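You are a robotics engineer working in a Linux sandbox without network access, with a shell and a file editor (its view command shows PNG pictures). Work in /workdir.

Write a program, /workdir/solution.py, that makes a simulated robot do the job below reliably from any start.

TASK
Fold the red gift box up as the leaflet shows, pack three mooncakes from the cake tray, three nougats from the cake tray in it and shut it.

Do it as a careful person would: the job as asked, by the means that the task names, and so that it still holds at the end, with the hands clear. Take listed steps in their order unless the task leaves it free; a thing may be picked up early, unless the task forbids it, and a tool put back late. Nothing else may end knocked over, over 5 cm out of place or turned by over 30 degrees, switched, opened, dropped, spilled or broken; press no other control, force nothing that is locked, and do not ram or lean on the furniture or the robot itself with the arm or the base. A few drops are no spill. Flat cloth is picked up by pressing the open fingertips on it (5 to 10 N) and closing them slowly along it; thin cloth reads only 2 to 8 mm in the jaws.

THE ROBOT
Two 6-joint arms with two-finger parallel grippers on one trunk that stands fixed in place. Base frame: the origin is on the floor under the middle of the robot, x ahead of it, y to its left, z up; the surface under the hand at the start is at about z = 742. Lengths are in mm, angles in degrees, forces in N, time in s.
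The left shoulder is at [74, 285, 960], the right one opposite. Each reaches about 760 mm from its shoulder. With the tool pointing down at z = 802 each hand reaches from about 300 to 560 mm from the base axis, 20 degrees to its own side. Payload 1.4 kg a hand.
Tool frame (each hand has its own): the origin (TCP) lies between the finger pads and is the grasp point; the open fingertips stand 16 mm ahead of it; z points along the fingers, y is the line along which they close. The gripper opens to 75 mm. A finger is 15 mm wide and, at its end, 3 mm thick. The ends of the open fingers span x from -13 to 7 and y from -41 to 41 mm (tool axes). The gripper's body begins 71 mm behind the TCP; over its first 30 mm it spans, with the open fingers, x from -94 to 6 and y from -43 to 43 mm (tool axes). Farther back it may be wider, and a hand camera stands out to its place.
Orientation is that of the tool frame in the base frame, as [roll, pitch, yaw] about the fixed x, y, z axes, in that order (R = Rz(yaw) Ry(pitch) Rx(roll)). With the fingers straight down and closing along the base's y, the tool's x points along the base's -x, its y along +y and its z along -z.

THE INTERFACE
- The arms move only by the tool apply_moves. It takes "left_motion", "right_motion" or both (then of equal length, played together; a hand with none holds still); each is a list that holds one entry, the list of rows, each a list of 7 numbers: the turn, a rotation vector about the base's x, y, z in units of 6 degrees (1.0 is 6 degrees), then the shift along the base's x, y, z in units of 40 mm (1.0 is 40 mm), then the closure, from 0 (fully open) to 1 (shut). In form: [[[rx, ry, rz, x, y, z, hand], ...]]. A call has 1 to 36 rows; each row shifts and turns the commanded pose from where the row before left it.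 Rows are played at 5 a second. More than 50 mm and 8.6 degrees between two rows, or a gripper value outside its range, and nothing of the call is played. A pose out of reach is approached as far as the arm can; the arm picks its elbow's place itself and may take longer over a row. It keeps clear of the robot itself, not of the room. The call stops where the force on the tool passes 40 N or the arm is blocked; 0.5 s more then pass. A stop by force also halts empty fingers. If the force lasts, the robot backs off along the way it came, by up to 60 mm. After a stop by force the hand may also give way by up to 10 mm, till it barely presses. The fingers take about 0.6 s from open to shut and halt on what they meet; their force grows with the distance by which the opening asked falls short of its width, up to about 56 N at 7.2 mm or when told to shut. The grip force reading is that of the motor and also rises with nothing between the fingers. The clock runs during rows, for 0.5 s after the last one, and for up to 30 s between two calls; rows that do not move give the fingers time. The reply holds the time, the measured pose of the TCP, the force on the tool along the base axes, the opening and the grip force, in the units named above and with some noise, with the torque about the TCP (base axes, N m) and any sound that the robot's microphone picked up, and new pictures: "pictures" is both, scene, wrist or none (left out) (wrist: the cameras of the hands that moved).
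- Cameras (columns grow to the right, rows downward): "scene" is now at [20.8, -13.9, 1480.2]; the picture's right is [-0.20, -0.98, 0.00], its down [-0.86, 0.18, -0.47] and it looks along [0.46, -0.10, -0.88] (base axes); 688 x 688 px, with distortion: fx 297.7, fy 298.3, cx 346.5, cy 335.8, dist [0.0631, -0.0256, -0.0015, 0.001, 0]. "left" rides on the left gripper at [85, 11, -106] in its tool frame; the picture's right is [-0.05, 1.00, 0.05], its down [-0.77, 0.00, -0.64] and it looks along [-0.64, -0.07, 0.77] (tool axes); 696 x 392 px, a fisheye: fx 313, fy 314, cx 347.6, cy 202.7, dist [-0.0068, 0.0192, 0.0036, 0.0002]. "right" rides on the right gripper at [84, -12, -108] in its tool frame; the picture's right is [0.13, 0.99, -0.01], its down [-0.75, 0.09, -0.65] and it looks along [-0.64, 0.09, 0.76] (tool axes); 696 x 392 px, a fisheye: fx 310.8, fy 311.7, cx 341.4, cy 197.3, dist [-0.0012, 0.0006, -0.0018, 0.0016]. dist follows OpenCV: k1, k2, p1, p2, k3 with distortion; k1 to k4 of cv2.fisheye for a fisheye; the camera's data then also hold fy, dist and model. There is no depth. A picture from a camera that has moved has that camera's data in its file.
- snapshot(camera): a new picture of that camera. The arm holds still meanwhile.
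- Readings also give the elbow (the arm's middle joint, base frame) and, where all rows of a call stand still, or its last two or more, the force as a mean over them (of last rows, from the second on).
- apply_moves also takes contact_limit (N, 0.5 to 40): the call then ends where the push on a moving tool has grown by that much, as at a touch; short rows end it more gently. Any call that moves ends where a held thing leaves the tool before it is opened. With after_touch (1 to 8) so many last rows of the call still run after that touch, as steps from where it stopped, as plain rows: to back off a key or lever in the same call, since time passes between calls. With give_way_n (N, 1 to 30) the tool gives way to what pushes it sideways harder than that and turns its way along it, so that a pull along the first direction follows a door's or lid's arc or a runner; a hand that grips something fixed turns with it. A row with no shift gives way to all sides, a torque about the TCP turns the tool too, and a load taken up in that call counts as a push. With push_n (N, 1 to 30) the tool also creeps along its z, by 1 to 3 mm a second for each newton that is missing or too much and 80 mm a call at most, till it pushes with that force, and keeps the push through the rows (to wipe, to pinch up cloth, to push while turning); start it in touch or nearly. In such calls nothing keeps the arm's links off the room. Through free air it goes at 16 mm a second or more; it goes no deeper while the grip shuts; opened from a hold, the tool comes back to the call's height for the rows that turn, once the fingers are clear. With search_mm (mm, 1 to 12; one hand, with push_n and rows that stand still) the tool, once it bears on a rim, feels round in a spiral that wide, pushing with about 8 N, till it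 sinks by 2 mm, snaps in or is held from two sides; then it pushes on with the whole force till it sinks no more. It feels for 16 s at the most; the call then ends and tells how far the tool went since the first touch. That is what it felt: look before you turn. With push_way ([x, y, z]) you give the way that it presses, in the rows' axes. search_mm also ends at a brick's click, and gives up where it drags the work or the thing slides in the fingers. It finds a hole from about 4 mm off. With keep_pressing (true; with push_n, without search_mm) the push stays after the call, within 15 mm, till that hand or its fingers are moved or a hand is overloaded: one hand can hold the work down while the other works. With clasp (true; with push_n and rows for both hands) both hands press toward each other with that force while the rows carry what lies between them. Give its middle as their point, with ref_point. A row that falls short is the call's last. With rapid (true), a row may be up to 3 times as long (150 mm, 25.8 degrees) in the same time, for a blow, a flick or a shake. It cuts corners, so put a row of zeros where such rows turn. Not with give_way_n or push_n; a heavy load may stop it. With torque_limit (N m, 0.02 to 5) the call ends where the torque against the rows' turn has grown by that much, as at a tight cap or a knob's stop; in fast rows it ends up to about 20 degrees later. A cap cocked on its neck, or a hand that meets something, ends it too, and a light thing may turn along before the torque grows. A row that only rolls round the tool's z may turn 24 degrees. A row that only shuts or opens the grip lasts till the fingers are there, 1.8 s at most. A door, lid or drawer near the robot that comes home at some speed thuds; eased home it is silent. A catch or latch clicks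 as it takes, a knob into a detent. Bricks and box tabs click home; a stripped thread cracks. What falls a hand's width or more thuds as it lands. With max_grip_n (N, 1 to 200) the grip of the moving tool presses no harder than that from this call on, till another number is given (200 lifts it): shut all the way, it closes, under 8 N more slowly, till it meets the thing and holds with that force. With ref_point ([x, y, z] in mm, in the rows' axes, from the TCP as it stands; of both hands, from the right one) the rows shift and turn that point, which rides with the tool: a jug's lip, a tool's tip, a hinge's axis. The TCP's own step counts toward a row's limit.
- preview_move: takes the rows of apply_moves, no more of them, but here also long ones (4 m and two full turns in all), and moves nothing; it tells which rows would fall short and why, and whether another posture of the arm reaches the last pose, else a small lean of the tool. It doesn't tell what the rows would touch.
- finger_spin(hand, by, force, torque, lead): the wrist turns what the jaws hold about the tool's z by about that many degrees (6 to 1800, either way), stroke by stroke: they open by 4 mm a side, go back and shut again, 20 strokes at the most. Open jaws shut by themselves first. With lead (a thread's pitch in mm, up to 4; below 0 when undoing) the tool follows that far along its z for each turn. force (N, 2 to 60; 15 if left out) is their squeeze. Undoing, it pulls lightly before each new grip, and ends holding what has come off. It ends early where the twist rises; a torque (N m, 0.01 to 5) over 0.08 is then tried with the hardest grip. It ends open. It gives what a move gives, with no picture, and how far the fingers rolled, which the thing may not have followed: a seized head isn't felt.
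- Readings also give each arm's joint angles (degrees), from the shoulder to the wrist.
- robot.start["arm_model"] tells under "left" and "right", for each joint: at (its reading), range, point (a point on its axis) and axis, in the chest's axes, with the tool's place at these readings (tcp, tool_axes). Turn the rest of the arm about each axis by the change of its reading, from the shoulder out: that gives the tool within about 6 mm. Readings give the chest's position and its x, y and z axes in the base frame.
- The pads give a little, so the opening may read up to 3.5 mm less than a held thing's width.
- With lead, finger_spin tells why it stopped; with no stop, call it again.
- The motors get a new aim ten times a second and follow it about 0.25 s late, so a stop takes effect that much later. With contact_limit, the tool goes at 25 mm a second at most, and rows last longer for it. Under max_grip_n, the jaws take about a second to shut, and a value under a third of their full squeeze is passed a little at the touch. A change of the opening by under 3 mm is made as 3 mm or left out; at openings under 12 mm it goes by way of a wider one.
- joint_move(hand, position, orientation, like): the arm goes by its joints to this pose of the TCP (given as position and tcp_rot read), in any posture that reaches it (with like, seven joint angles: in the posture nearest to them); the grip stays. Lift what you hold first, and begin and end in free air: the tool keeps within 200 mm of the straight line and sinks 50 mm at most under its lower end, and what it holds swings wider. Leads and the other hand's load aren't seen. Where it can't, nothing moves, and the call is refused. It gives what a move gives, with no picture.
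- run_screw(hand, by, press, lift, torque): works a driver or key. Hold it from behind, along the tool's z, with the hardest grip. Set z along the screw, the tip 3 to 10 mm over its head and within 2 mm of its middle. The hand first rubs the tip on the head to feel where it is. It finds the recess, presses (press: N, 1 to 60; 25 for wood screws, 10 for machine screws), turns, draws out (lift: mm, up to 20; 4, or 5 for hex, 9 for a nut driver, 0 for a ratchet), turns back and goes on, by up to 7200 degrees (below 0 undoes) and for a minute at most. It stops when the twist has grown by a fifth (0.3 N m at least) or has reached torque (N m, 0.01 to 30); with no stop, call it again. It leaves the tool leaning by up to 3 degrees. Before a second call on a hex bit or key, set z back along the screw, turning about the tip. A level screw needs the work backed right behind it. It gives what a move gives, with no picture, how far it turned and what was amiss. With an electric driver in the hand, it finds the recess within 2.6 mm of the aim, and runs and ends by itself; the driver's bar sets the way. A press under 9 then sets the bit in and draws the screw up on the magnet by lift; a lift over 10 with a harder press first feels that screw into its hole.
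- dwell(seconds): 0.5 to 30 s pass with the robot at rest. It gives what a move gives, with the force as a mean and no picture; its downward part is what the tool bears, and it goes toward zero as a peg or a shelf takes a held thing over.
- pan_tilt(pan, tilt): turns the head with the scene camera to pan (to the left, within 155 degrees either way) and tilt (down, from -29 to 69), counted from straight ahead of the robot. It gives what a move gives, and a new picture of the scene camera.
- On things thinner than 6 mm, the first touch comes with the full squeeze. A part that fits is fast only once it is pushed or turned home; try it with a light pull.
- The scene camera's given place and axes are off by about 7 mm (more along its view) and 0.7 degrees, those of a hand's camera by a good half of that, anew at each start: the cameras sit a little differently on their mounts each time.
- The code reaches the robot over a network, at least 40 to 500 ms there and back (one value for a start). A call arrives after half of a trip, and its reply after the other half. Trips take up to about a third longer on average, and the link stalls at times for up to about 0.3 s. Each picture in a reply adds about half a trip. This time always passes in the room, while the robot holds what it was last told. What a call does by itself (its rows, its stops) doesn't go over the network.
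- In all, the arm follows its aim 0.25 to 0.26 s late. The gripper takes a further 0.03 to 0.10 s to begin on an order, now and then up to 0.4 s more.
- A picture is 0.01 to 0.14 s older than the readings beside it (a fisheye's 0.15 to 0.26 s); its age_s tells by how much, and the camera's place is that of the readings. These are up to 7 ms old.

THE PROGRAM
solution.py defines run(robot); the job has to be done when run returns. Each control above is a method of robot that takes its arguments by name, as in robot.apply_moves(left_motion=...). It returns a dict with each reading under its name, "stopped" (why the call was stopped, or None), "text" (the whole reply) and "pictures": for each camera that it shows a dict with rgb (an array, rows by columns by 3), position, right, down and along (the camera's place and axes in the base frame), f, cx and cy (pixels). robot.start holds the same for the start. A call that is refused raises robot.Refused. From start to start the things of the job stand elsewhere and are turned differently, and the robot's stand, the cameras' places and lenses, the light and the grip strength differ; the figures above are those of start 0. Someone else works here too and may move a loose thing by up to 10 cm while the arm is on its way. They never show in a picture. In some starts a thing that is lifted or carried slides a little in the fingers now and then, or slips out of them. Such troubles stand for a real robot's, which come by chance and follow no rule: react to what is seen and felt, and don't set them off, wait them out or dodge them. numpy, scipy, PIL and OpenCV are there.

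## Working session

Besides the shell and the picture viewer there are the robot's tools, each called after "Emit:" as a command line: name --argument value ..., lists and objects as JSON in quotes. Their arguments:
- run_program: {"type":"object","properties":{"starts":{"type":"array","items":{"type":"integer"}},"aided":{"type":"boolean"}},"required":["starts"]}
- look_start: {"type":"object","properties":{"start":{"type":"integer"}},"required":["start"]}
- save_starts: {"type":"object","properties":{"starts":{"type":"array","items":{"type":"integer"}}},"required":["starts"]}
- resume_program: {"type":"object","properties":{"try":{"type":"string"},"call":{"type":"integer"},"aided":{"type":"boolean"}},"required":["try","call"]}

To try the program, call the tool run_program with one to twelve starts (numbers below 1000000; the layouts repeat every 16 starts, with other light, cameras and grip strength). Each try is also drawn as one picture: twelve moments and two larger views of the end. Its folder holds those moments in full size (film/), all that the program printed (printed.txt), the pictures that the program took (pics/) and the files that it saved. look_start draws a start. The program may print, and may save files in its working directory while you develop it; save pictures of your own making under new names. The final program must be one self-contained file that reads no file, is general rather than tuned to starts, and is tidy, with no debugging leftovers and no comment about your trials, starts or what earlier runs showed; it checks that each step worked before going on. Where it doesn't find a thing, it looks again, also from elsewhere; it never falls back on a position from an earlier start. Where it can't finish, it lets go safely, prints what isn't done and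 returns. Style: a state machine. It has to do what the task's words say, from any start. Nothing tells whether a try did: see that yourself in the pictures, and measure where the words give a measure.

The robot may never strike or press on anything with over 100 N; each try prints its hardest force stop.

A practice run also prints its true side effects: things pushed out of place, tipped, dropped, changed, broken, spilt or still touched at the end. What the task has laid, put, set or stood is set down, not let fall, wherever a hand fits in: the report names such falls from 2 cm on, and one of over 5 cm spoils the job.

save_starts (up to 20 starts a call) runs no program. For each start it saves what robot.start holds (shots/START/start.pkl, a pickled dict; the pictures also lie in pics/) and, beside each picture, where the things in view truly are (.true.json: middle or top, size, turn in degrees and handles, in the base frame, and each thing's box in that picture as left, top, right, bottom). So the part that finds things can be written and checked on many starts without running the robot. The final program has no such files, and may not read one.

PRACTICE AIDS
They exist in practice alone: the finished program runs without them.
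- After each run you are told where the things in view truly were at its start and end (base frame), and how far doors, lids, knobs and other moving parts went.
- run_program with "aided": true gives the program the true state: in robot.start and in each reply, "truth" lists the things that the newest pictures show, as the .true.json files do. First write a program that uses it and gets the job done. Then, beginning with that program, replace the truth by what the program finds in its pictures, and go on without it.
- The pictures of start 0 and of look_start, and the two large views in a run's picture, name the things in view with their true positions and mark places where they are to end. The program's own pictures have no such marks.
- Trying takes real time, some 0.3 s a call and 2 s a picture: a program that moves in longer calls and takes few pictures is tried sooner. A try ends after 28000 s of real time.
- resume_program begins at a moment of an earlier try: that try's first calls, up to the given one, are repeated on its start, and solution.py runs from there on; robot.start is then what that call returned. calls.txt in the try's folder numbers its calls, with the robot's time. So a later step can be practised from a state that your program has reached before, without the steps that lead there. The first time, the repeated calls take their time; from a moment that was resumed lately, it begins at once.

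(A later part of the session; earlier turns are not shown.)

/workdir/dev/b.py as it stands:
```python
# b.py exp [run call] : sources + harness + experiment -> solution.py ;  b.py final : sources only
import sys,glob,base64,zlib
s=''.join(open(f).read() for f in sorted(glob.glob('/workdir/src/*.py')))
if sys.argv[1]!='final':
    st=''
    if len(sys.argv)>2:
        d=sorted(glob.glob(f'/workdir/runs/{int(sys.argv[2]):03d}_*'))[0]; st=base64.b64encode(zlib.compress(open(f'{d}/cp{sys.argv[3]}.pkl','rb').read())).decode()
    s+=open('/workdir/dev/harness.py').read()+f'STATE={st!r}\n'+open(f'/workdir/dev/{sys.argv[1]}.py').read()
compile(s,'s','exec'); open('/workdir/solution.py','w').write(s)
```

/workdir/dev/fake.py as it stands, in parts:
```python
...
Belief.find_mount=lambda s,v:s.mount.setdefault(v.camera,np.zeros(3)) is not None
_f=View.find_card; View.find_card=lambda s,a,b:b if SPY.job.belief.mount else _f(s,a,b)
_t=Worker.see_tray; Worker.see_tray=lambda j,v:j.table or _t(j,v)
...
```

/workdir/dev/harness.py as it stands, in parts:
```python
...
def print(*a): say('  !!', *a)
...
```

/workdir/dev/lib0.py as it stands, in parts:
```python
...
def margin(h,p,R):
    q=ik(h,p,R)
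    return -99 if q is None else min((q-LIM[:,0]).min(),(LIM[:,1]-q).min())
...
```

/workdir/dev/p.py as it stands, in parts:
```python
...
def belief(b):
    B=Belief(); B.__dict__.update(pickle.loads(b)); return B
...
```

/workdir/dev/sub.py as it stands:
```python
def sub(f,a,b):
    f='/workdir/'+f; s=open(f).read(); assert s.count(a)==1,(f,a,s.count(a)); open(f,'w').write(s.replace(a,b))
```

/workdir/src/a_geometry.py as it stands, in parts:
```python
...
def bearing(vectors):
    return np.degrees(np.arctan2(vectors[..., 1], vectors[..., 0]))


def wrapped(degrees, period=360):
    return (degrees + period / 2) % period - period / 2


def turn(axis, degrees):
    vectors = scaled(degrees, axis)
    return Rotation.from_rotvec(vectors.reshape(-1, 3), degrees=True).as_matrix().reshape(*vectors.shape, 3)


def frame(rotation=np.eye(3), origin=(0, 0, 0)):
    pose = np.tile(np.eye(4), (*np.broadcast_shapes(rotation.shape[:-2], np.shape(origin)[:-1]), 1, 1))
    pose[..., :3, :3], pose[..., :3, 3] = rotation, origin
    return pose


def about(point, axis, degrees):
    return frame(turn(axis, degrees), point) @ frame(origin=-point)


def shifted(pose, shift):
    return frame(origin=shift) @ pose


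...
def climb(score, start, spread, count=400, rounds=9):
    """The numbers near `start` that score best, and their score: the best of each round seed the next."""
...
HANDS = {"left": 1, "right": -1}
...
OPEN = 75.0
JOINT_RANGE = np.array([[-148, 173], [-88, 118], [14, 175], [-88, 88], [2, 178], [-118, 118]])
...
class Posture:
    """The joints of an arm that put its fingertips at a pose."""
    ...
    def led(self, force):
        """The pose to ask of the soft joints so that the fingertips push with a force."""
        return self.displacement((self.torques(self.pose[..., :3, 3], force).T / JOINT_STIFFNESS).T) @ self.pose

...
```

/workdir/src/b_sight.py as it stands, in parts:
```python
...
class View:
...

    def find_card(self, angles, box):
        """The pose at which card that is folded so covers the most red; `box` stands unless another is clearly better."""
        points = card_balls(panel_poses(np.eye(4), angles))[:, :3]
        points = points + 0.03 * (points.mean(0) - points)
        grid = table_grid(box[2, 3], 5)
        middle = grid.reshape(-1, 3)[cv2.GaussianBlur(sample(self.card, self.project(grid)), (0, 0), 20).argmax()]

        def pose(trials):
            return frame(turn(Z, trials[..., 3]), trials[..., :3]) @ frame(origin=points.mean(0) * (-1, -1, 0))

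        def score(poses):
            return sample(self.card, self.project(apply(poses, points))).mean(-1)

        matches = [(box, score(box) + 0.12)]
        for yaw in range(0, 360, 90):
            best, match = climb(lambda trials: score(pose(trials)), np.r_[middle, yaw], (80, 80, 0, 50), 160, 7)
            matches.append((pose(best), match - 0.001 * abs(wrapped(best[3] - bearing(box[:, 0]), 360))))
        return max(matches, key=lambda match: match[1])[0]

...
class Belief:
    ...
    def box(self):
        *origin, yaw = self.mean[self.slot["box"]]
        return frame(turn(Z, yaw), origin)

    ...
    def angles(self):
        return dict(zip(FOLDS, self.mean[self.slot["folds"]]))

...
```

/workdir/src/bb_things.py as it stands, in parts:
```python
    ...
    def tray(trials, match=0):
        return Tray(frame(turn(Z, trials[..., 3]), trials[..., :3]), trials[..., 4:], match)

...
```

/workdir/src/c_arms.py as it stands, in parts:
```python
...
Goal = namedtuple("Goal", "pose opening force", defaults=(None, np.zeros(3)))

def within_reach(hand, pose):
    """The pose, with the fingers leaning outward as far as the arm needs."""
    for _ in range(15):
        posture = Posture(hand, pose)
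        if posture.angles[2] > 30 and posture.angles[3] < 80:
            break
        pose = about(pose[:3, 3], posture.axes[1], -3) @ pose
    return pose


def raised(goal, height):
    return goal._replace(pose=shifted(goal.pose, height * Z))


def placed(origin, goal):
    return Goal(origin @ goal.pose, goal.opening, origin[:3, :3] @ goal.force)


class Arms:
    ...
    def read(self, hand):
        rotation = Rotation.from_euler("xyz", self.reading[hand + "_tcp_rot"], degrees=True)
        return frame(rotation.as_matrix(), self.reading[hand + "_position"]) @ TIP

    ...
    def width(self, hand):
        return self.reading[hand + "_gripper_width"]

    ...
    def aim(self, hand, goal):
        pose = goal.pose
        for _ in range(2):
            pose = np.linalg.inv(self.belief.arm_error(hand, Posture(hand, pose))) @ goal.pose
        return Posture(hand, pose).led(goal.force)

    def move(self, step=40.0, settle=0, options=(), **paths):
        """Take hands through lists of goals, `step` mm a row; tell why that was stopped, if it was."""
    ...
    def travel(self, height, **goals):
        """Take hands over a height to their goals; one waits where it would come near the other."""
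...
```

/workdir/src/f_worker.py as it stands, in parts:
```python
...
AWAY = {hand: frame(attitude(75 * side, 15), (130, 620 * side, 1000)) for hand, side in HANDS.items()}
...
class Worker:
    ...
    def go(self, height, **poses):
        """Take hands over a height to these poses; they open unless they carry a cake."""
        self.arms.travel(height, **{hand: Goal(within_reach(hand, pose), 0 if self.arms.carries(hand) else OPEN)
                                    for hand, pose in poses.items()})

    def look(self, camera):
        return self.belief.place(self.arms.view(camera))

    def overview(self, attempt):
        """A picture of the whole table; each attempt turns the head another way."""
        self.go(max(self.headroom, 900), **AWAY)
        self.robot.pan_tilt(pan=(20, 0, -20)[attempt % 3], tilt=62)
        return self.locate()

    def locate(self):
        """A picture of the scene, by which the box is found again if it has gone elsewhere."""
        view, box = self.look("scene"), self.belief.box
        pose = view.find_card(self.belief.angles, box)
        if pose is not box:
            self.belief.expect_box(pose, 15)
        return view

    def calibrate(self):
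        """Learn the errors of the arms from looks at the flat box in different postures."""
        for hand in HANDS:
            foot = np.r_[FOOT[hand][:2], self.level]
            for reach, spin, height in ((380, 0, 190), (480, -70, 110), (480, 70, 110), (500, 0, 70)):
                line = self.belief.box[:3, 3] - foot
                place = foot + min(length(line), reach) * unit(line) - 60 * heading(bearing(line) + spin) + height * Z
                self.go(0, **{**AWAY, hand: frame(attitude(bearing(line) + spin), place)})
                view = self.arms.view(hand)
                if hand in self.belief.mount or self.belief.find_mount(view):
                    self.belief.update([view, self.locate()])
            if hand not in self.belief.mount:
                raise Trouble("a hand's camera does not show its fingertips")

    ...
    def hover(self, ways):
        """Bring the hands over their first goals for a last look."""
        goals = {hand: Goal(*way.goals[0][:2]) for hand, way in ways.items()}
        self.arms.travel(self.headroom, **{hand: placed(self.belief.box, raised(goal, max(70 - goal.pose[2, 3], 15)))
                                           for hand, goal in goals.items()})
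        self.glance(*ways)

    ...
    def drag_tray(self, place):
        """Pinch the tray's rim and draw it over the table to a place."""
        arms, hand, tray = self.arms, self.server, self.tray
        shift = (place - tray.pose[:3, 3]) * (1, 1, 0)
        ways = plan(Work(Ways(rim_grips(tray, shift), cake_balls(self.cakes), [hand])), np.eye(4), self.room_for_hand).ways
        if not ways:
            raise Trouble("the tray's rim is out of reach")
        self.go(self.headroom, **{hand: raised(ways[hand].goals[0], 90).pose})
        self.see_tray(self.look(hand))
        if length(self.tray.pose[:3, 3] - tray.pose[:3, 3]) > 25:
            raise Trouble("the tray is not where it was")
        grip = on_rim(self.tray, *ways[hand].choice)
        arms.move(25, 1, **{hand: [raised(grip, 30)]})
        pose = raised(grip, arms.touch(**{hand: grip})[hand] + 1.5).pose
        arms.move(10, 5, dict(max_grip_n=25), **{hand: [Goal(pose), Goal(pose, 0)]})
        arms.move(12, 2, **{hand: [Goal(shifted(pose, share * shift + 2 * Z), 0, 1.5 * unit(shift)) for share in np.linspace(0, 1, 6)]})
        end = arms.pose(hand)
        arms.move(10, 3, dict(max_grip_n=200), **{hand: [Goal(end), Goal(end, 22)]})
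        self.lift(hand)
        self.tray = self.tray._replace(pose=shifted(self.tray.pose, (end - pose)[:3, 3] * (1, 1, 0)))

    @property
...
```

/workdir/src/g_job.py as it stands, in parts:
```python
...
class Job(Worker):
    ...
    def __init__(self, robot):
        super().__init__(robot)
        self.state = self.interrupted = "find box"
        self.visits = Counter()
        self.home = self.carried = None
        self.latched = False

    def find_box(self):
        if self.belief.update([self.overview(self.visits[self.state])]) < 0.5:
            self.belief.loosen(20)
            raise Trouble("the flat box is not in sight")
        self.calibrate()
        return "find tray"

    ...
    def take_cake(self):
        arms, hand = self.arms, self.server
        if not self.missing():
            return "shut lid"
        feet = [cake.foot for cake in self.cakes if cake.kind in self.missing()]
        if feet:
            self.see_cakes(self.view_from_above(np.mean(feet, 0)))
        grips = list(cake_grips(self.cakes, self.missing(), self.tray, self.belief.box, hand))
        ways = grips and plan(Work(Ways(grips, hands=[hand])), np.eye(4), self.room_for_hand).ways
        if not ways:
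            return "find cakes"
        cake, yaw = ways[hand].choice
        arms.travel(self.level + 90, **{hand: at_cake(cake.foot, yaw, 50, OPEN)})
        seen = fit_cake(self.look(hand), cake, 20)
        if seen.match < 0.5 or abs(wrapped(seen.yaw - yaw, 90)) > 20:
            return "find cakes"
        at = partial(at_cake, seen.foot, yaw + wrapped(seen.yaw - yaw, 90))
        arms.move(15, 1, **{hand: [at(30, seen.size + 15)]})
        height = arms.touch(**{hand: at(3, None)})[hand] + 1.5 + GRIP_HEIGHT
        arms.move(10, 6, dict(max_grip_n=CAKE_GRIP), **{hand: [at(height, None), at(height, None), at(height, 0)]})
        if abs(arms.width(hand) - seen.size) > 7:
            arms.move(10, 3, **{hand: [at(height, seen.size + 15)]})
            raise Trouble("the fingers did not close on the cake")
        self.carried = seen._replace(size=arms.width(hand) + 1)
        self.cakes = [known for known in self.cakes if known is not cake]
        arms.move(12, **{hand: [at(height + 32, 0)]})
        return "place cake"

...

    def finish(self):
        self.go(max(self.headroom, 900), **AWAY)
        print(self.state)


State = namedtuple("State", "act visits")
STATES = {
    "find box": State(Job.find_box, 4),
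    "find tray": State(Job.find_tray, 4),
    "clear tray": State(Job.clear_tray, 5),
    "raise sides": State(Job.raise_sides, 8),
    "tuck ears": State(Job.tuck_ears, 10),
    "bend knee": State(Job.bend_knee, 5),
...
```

View /workdir/tmp/a.png

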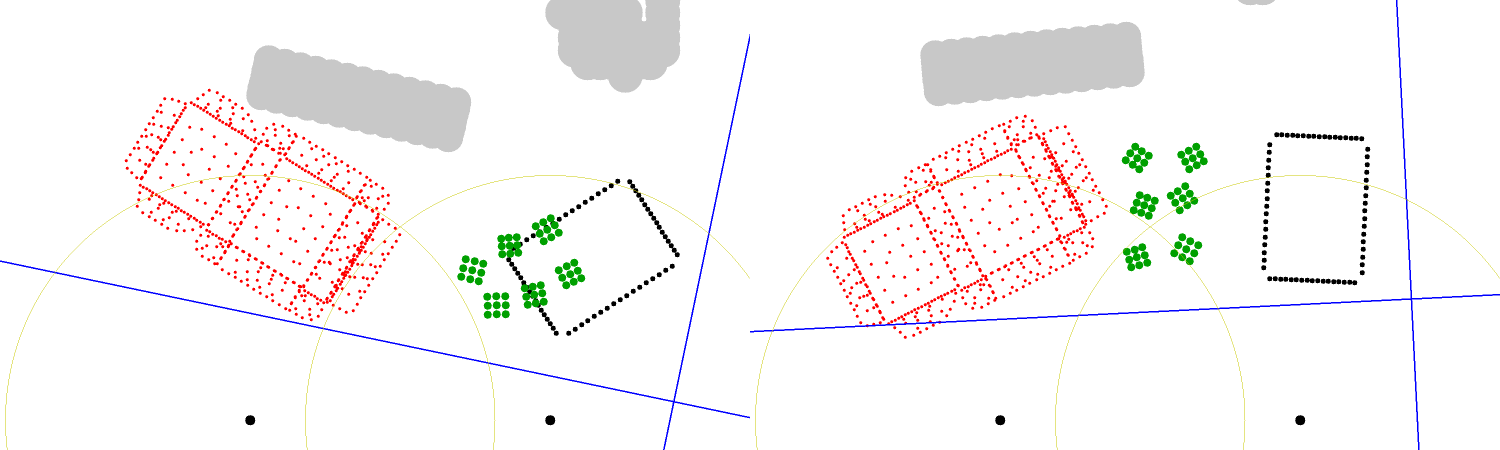

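```bash
cd /workdir && python - <<'E'
exec(open('dev/sub.py').read())
sub('src/f_worker.py',"""        self.tray = self.tray._replace(pose=shifted(self.tray.pose, (end - pose)[:3, 3] * (1, 1, 0)))
""","""        shift = (end - pose)[:3, 3] * (1, 1, 0)
        self.tray = self.tray._replace(pose=shifted(self.tray.pose, shift))
        self.cakes = [cake._replace(foot=cake.foot + shift) for cake in self.cakes]
""")
sub('src/f_worker.py',"""        \"\"\"Bring the hands over their first goals for a last look.\"\"\"
        goals = {hand: Goal(*way.goals[0][:2]) for hand, way in ways.items()}
        self.arms.travel(self.headroom, **{hand: placed(self.belief.box, raised(goal, max(70 - goal.pose[2, 3], 15)))
                                           for hand, goal in goals.items()})
""","""        \"\"\"Bring the hands over their first goals for a last look; a hand that has none goes out of the way.\"\"\"
        goals = {hand: Goal(pose, OPEN) for hand, pose in AWAY.items()}
        for hand, (_, _, (goal, *_)) in ways.items():
            goals[hand] = placed(self.belief.box, raised(Goal(goal.pose, goal.opening), max(70 - goal.pose[2, 3], 15)))
        self.arms.travel(self.headroom, **goals)
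""")
E
python dev/b.py full && (W=2500 python dev/fake.py 17 12 7 & W=2500 python dev/fake.py 3 4 18; wait)
```

```text
3 cpu 45 cal 1.00 (461,239,30)|fb|ft|ct slide (460,60,30)|rs|rs|te|te|te slide (420,30,0)|te|bk UNREACH ['roll_front', 'stroke'] right (345,-53,833) (32,60,53,87,78,29) UNREACH ['roll_front', 'lift'] right (345,-53,833) (32,60,53,87,78,29)|rf slide (480,-30,15) UNREACH ['bend', 'stroke'] right (344,155,783) (59,81,14,77,81,-46) UNREACH ['bend', 'stroke'] right (346,156,783) (59,81,14,77,82,-46) UNREACH ['bend', 'lift'] right (342,155,807) (59,78,14,80,81,-46)|cl|cl|cl slide (400,120,15)|rb slide (440,-30,15)|fc......|sl UNREACH ['hover', 'travel'] left (208,343,933) (3,-36,137,77,93,-117)|cb UNREACH ['hover', 'travel'] right (271,-425,935) (-46,-1,114,78,57,-118)|cb|cb|rt|rt END done !! done|e
4 cpu 46 cal 1.00 (475,302,27) fw=0 wt=0 iw=0 bw=0 lid=0 lf=0 ls=0 lfe=0 lbe=0 llw=-0 rs=-0 rfe=-0 rbe=-0 rlw=0|fb|ft|ct slide (460,30,27)|rs ARMS ['hover', 'travel'] (-3)|rs|te|te|te slide (380,0,-0)|te|bk|rf slide (380,-60,-0) ARMS ['bend', 'stroke'] (5) ARMS ['bend', 'lift'] (5)|cl|cl|cl slide (360,60,-0)|rb slide (400,-30,-0)|fc......|sl UNREACH ['hover', 'travel'] right (242,-418,936) (-51,-7,119,80,56,-119)|cb|cb|rt|rt END done !! done|e
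18 cpu 33 cal 1.00 (463,235,15) fw=0 wt=0 iw=0 bw=0 lid=0 lf=-0 ls=0 lfe=0 lbe=-0 llw=-0 rs=-0 rfe=-0 rbe=-0 rlw=0|fb|ft|ct slide (480,0,15)|rs slide (400,0,15)|rs|te|te|te|te|bk UNREACH ['roll_front', 'stroke'] right (349,-100,827) (30,59,57,87,84,13) UNREACH ['roll_front', 'lift'] right (349,-100,827) (30,59,57,87,84,13)|rf slide (440,-90,15)|cl|cl|cl slide (360,90,-15)|rb slide (400,-30,-15)|fc......|sl UNREACH ['hover', 'travel'] right (245,-388,919) (-47,-7,125,78,54,-121)|cb|cb|rt|rt END done !! done|e
17 cpu 33 cal 1.00 (427,223,19)|fb|ft|ct|rs slide (360,30,19)|rs slide (420,-30,19)|te|te|te|te|bk UNREACH ['roll_front', 'stroke'] right (375,-132,812) (26,63,53,88,87,7) UNREACH ['roll_front', 'lift'] right (375,-132,827) (26,62,51,91,87,7)|rf slide (440,-90,19)|cl|cl|cl slide (360,90,-15)|rb slide (400,-30,-15)|fc......|sl UNREACH ['hover', 'travel'] right (245,-388,919) (-47,-7,125,78,54,-121)|cb|cb|rt|rt END done !! done|e
12 cpu 67 cal 1.00 (456,215,-32) fw=-0 wt=-0 iw=-0 bw=0 lid=0 lf=0 ls=0 lfe=0 lbe=0 llw=-0 rs=-0 rfe=0 rbe=0 rlw=0|fb|ft|ct UNREACH ['hover', 'travel'] right (411,-110,850) (28,10,127,20,77,-117)|rs slide (320,30,-32)|rs slide (360,0,-32)|te|te slide (420,60,-15)|te|te|bk|rf slide (380,-90,-15)|cl slide (380,-30,-0)|cl|cl|rb|fc......|sl UNREACH ['hover', 'travel'] right (234,-418,929) (-53,-6,121,80,57,-120)|cb|cb|rt|rt END done !! done|e
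7 cpu 31 cal 1.00 (497,119,17) fw=0 wt=0 iw=0 bw=-0 lid=-0 lf=-0 ls=0 lfe=-0 lbe=0 llw=-0 rs=-0 rfe=-0 rbe=-0 rlw=0|fb|ft|ct slide (440,-60,17)|rs slide (400,0,17)|rs|te|te|te|te|bk UNREACH ['roll_front', 'stroke'] right (353,-101,823) (30,60,55,88,85,12) UNREACH ['roll_front', 'lift'] right (353,-101,823) (30,60,55,88,85,12)|rf slide (440,-120,17)|cl|cl|cl slide (360,90,-15)|rb slide (400,-30,-15)|fc......|sl|cb|rt|rt END done !! done|e
```

```bash
cd /workdir && python - <<'E'
exec(open('dev/sub.py').read())
sub('src/c_arms.py',"""def within_reach(hand, pose):
    \"\"\"The pose, with the fingers leaning outward as far as the arm needs.\"\"\"
    for _ in range(15):
        posture = Posture(hand, pose)
        if posture.angles[2] > 30 and posture.angles[3] < 80:
            break
        pose = about(pose[:3, 3], posture.axes[1], -3) @ pose
    return pose
""","""def within_reach(hand, pose, margin=8):
    \"\"\"The pose, with the fingers leaning outward and turning back as far as the joints need to keep a margin.\"\"\"
    for _ in range(30):
        posture = Posture(hand, pose)
        _, _, elbow, wrist, _, spin = posture.angles
        if elbow > JOINT_RANGE[2, 0] + 2 * margin and wrist < JOINT_RANGE[3, 1] - margin:
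            break
        pose = about(pose[:3, 3], posture.axes[1], -1.5) @ pose
    excess = spin - np.clip(spin, *JOINT_RANGE[5] + (margin, -margin))
    return pose @ frame(turn(Z, HANDS[hand] * excess))
""")
sub('src/c_arms.py',"return Posture(hand, pose).led(goal.force)","return within_reach(hand, Posture(hand, pose).led(goal.force), 3)")
sub('src/g_job.py',"""    def finish(self):
        self.go(max(self.headroom, 900), **AWAY)
        print(self.state)
""","""    def finish(self):
        \"\"\"Put back a cake that is still carried, take the hands away, and say what is left undone.\"\"\"
        try:
            for hand in filter(self.arms.carries, HANDS):
                self.arms.travel(self.headroom, **{hand: raised(self.source, 30)})
                self.arms.move(10, 3, **{hand: [self.source, self.source._replace(opening=self.carried.size + 12)]})
            self.go(max(self.headroom, 900), **AWAY)
        except (Trouble, self.robot.Refused) as trouble:
            print(f"finish: {trouble}")
        if self.state != "done":
            print("Not done:", ", ".join(list(STATES)[list(STATES).index(self.interrupted):-1]))
""")
sub('src/g_job.py',"self.carried = seen._replace(size=arms.width(hand) + 1)","self.carried, self.source = seen._replace(size=arms.width(hand) + 1), at(height, 0)")
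sub('src/g_job.py',"self.home = self.carried = None","self.home = self.carried = self.source = None")
E
python dev/b.py full && (W=2500 python dev/fake.py 21 24 25 & W=2500 python dev/fake.py 26 30 31; wait) | sed 's/ [a-z]*=-\?0//g'
```

```text
26 cpu 47 cal 1.00 (414,228,-10)|fb|ft|ct slide (380,0,-10)|rs|rs|te|te|te|te|bk|rf slide (360,-90,-10)|cl|cl|cl slide (380,120,-10)|rb slide (400,-30,-10)|fc......|sl|cb|cb|rt|rt END done|e
30 cpu 42 !! find box: the flat box is not in sight|fb|r cal 1.00 (390,97,2)|fb|ft|ct|rs|rs|te|te|te|te|bk|rf slide (380,-90,2) ARMS ['touch', 'touch'] (7) ARMS ['touch', 'touch'] (7) ARMS ['bend', 'team_up'] (7)|cl|cl|cl slide (360,60,2)|rb slide (400,-30,2)|fc......|sl|cb|cb|rt|rt END done|e
31 cpu 46 cal 1.00 (515,51,-35)|fb|ft|rs slide (420,30,-35)|rs|te|te|te|te slide (480,30,-35)|bk|rf slide (420,-60,-35)|cl slide (480,-60,15)|cl|cl slide (420,30,-15) ARMS ['go', 'travel'] (6)|rb slide (420,-30,-15)|fc......|sl END done|e
21 cpu 39 cal 1.00 (388,259,18)|fb|ft|ct slide (440,0,18)|rs slide (360,0,18)|rs slide (420,0,18)|te|te|te|te|bk slide (340,0,18)|rf slide (480,-60,18)|cl|cl|cl slide (360,90,-15)|rb slide (400,-30,-15)|fc......|sl|cb|cb|rt|rt END done|e
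24 cpu 57 UNREACH ['go', 'travel'] right (145,-331,971) (-20,-68,135,87,76,-90) DECK ['go', 'travel'] right (153,154,858) (-6) DECK ['go', 'travel'] right (153,154,858) (-6) DECK ['go', 'travel'] right (210,117,820) (3) cal 1.00 (289,381,5)|fb DECK ['go', 'travel'] right (200,117,859) (2)|ft|ct slide (380,90,5)|rs|rs|te|te|te|te|bk|rf slide (380,-30,5)|cl ARMS ['hover', 'travel'] (6)|cl|cl|rb|fc......|sl|cb|cb|rt|rt END done|e
25 cpu 54 cal 1.00 (445,303,6)|fb|ft|ct slide (380,0,6)|rs|rs|te|te|te|te|bk|rf slide (380,-90,6)|cl|cl|cl slide (360,60,6)|rb slide (400,-30,6)|fc......|sl|cb|cb|rt|rt END done|e
```

```bash
cd /workdir && python - <<'E'
exec(open('dev/sub.py').read())
sub('src/b_sight.py',"""    def find_card(self, angles, box):
        \"\"\"The pose at which card that is folded so covers the most red; `box` stands unless another is clearly better.\"\"\"
""","""    def find_card(self, angles, box, turns):
        \"\"\"The pose at which card that is folded so covers the most red; `box` stands unless another is clearly better.\"\"\"
""")
sub('src/b_sight.py',"""        for yaw in range(0, 360, 90):
            best, match = climb(lambda trials: score(pose(trials)), np.r_[middle, yaw], (80, 80, 0, 50), 160, 7)
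            matches.append((pose(best), match - 0.001 * abs(wrapped(best[3] - bearing(box[:, 0]), 360))))
""","""        for yaw in bearing(box[:, 0]) + turns:
            best, match = climb(lambda trials: score(pose(trials)), np.r_[middle, yaw], (80, 80, 0, 50), 160, 7)
            matches.append((pose(best), match))
""")
sub('src/f_worker.py',"""    def overview(self, attempt):""","""    def overview(self, attempt, turns=(0,)):""")
sub('src/f_worker.py',"""        return self.locate()

    def locate(self):""","""        return self.locate(turns)

    def locate(self, turns=(0,)):""")
sub('src/f_worker.py',"view.find_card(self.belief.angles, box)","view.find_card(self.belief.angles, box, turns)")
sub('src/g_job.py',"[self.overview(self.visits[self.state])]","[self.overview(self.visits[self.state], (0, 90, 180, 270))]")
sub('src/f_worker.py',"line = self.belief.box[:3, 3] - foot","line = np.maximum(self.belief.box[:3, 3] - foot, (380, -999, 0))")
E
python dev/b.py full && (W=2500 python dev/fake.py 24 & W=2500 python dev/fake.py 30; wait) | sed 's/ [a-z]*=-\?0//g'
```

```text
24 cpu 0 EXC TypeError: <lambda>() takes 3 positional arguments but 4 were given run:1953 main:1947 until:1945 step:1822 find_box:1548 overview:1272 locate:1277|e
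30 cpu 0 EXC TypeError: <lambda>() takes 3 positional arguments but 4 were given run:1953 main:1947 until:1945 step:1822 find_box:1548 overview:1272 locate:1277|e
```

```bash
cd /workdir && sed -i 's/View.find_card=lambda s,a,b:b if SPY.job.belief.mount else _f(s,a,b)/View.find_card=lambda s,a,b,t:b if SPY.job.belief.mount else _f(s,a,b,t)/' dev/fake.py && (W=2500 python dev/fake.py 24 & W=2500 python dev/fake.py 30; wait) | sed 's/ [a-z]*=-\?0//g'
```

```text
24 cpu 63 cal 1.00 (289,381,5)|fb|ft|ct slide (380,90,5)|rs|rs|te|te|te|te|bk|rf slide (380,-30,5)|cl ARMS ['hover', 'travel'] (6)|cl|cl|rb|fc......|sl|cb|cb|rt|rt END done|e
30 cpu 66 cal 1.00 (382,246,-179)|fb|ft|ct|rs slide (420,150,165)|rs|te|te|te|te|bk|rf|cl|cl|cl slide (360,120,180)|rb slide (400,30,180)|fc.....|tc|fc|tc|fc|tc|fc|tc|fc|tc|fc|tc|fc|tc|fc|tc|fc|tc END stuck !! Not done: take cake, place cake, shut lid, clear box, return tray|e
```

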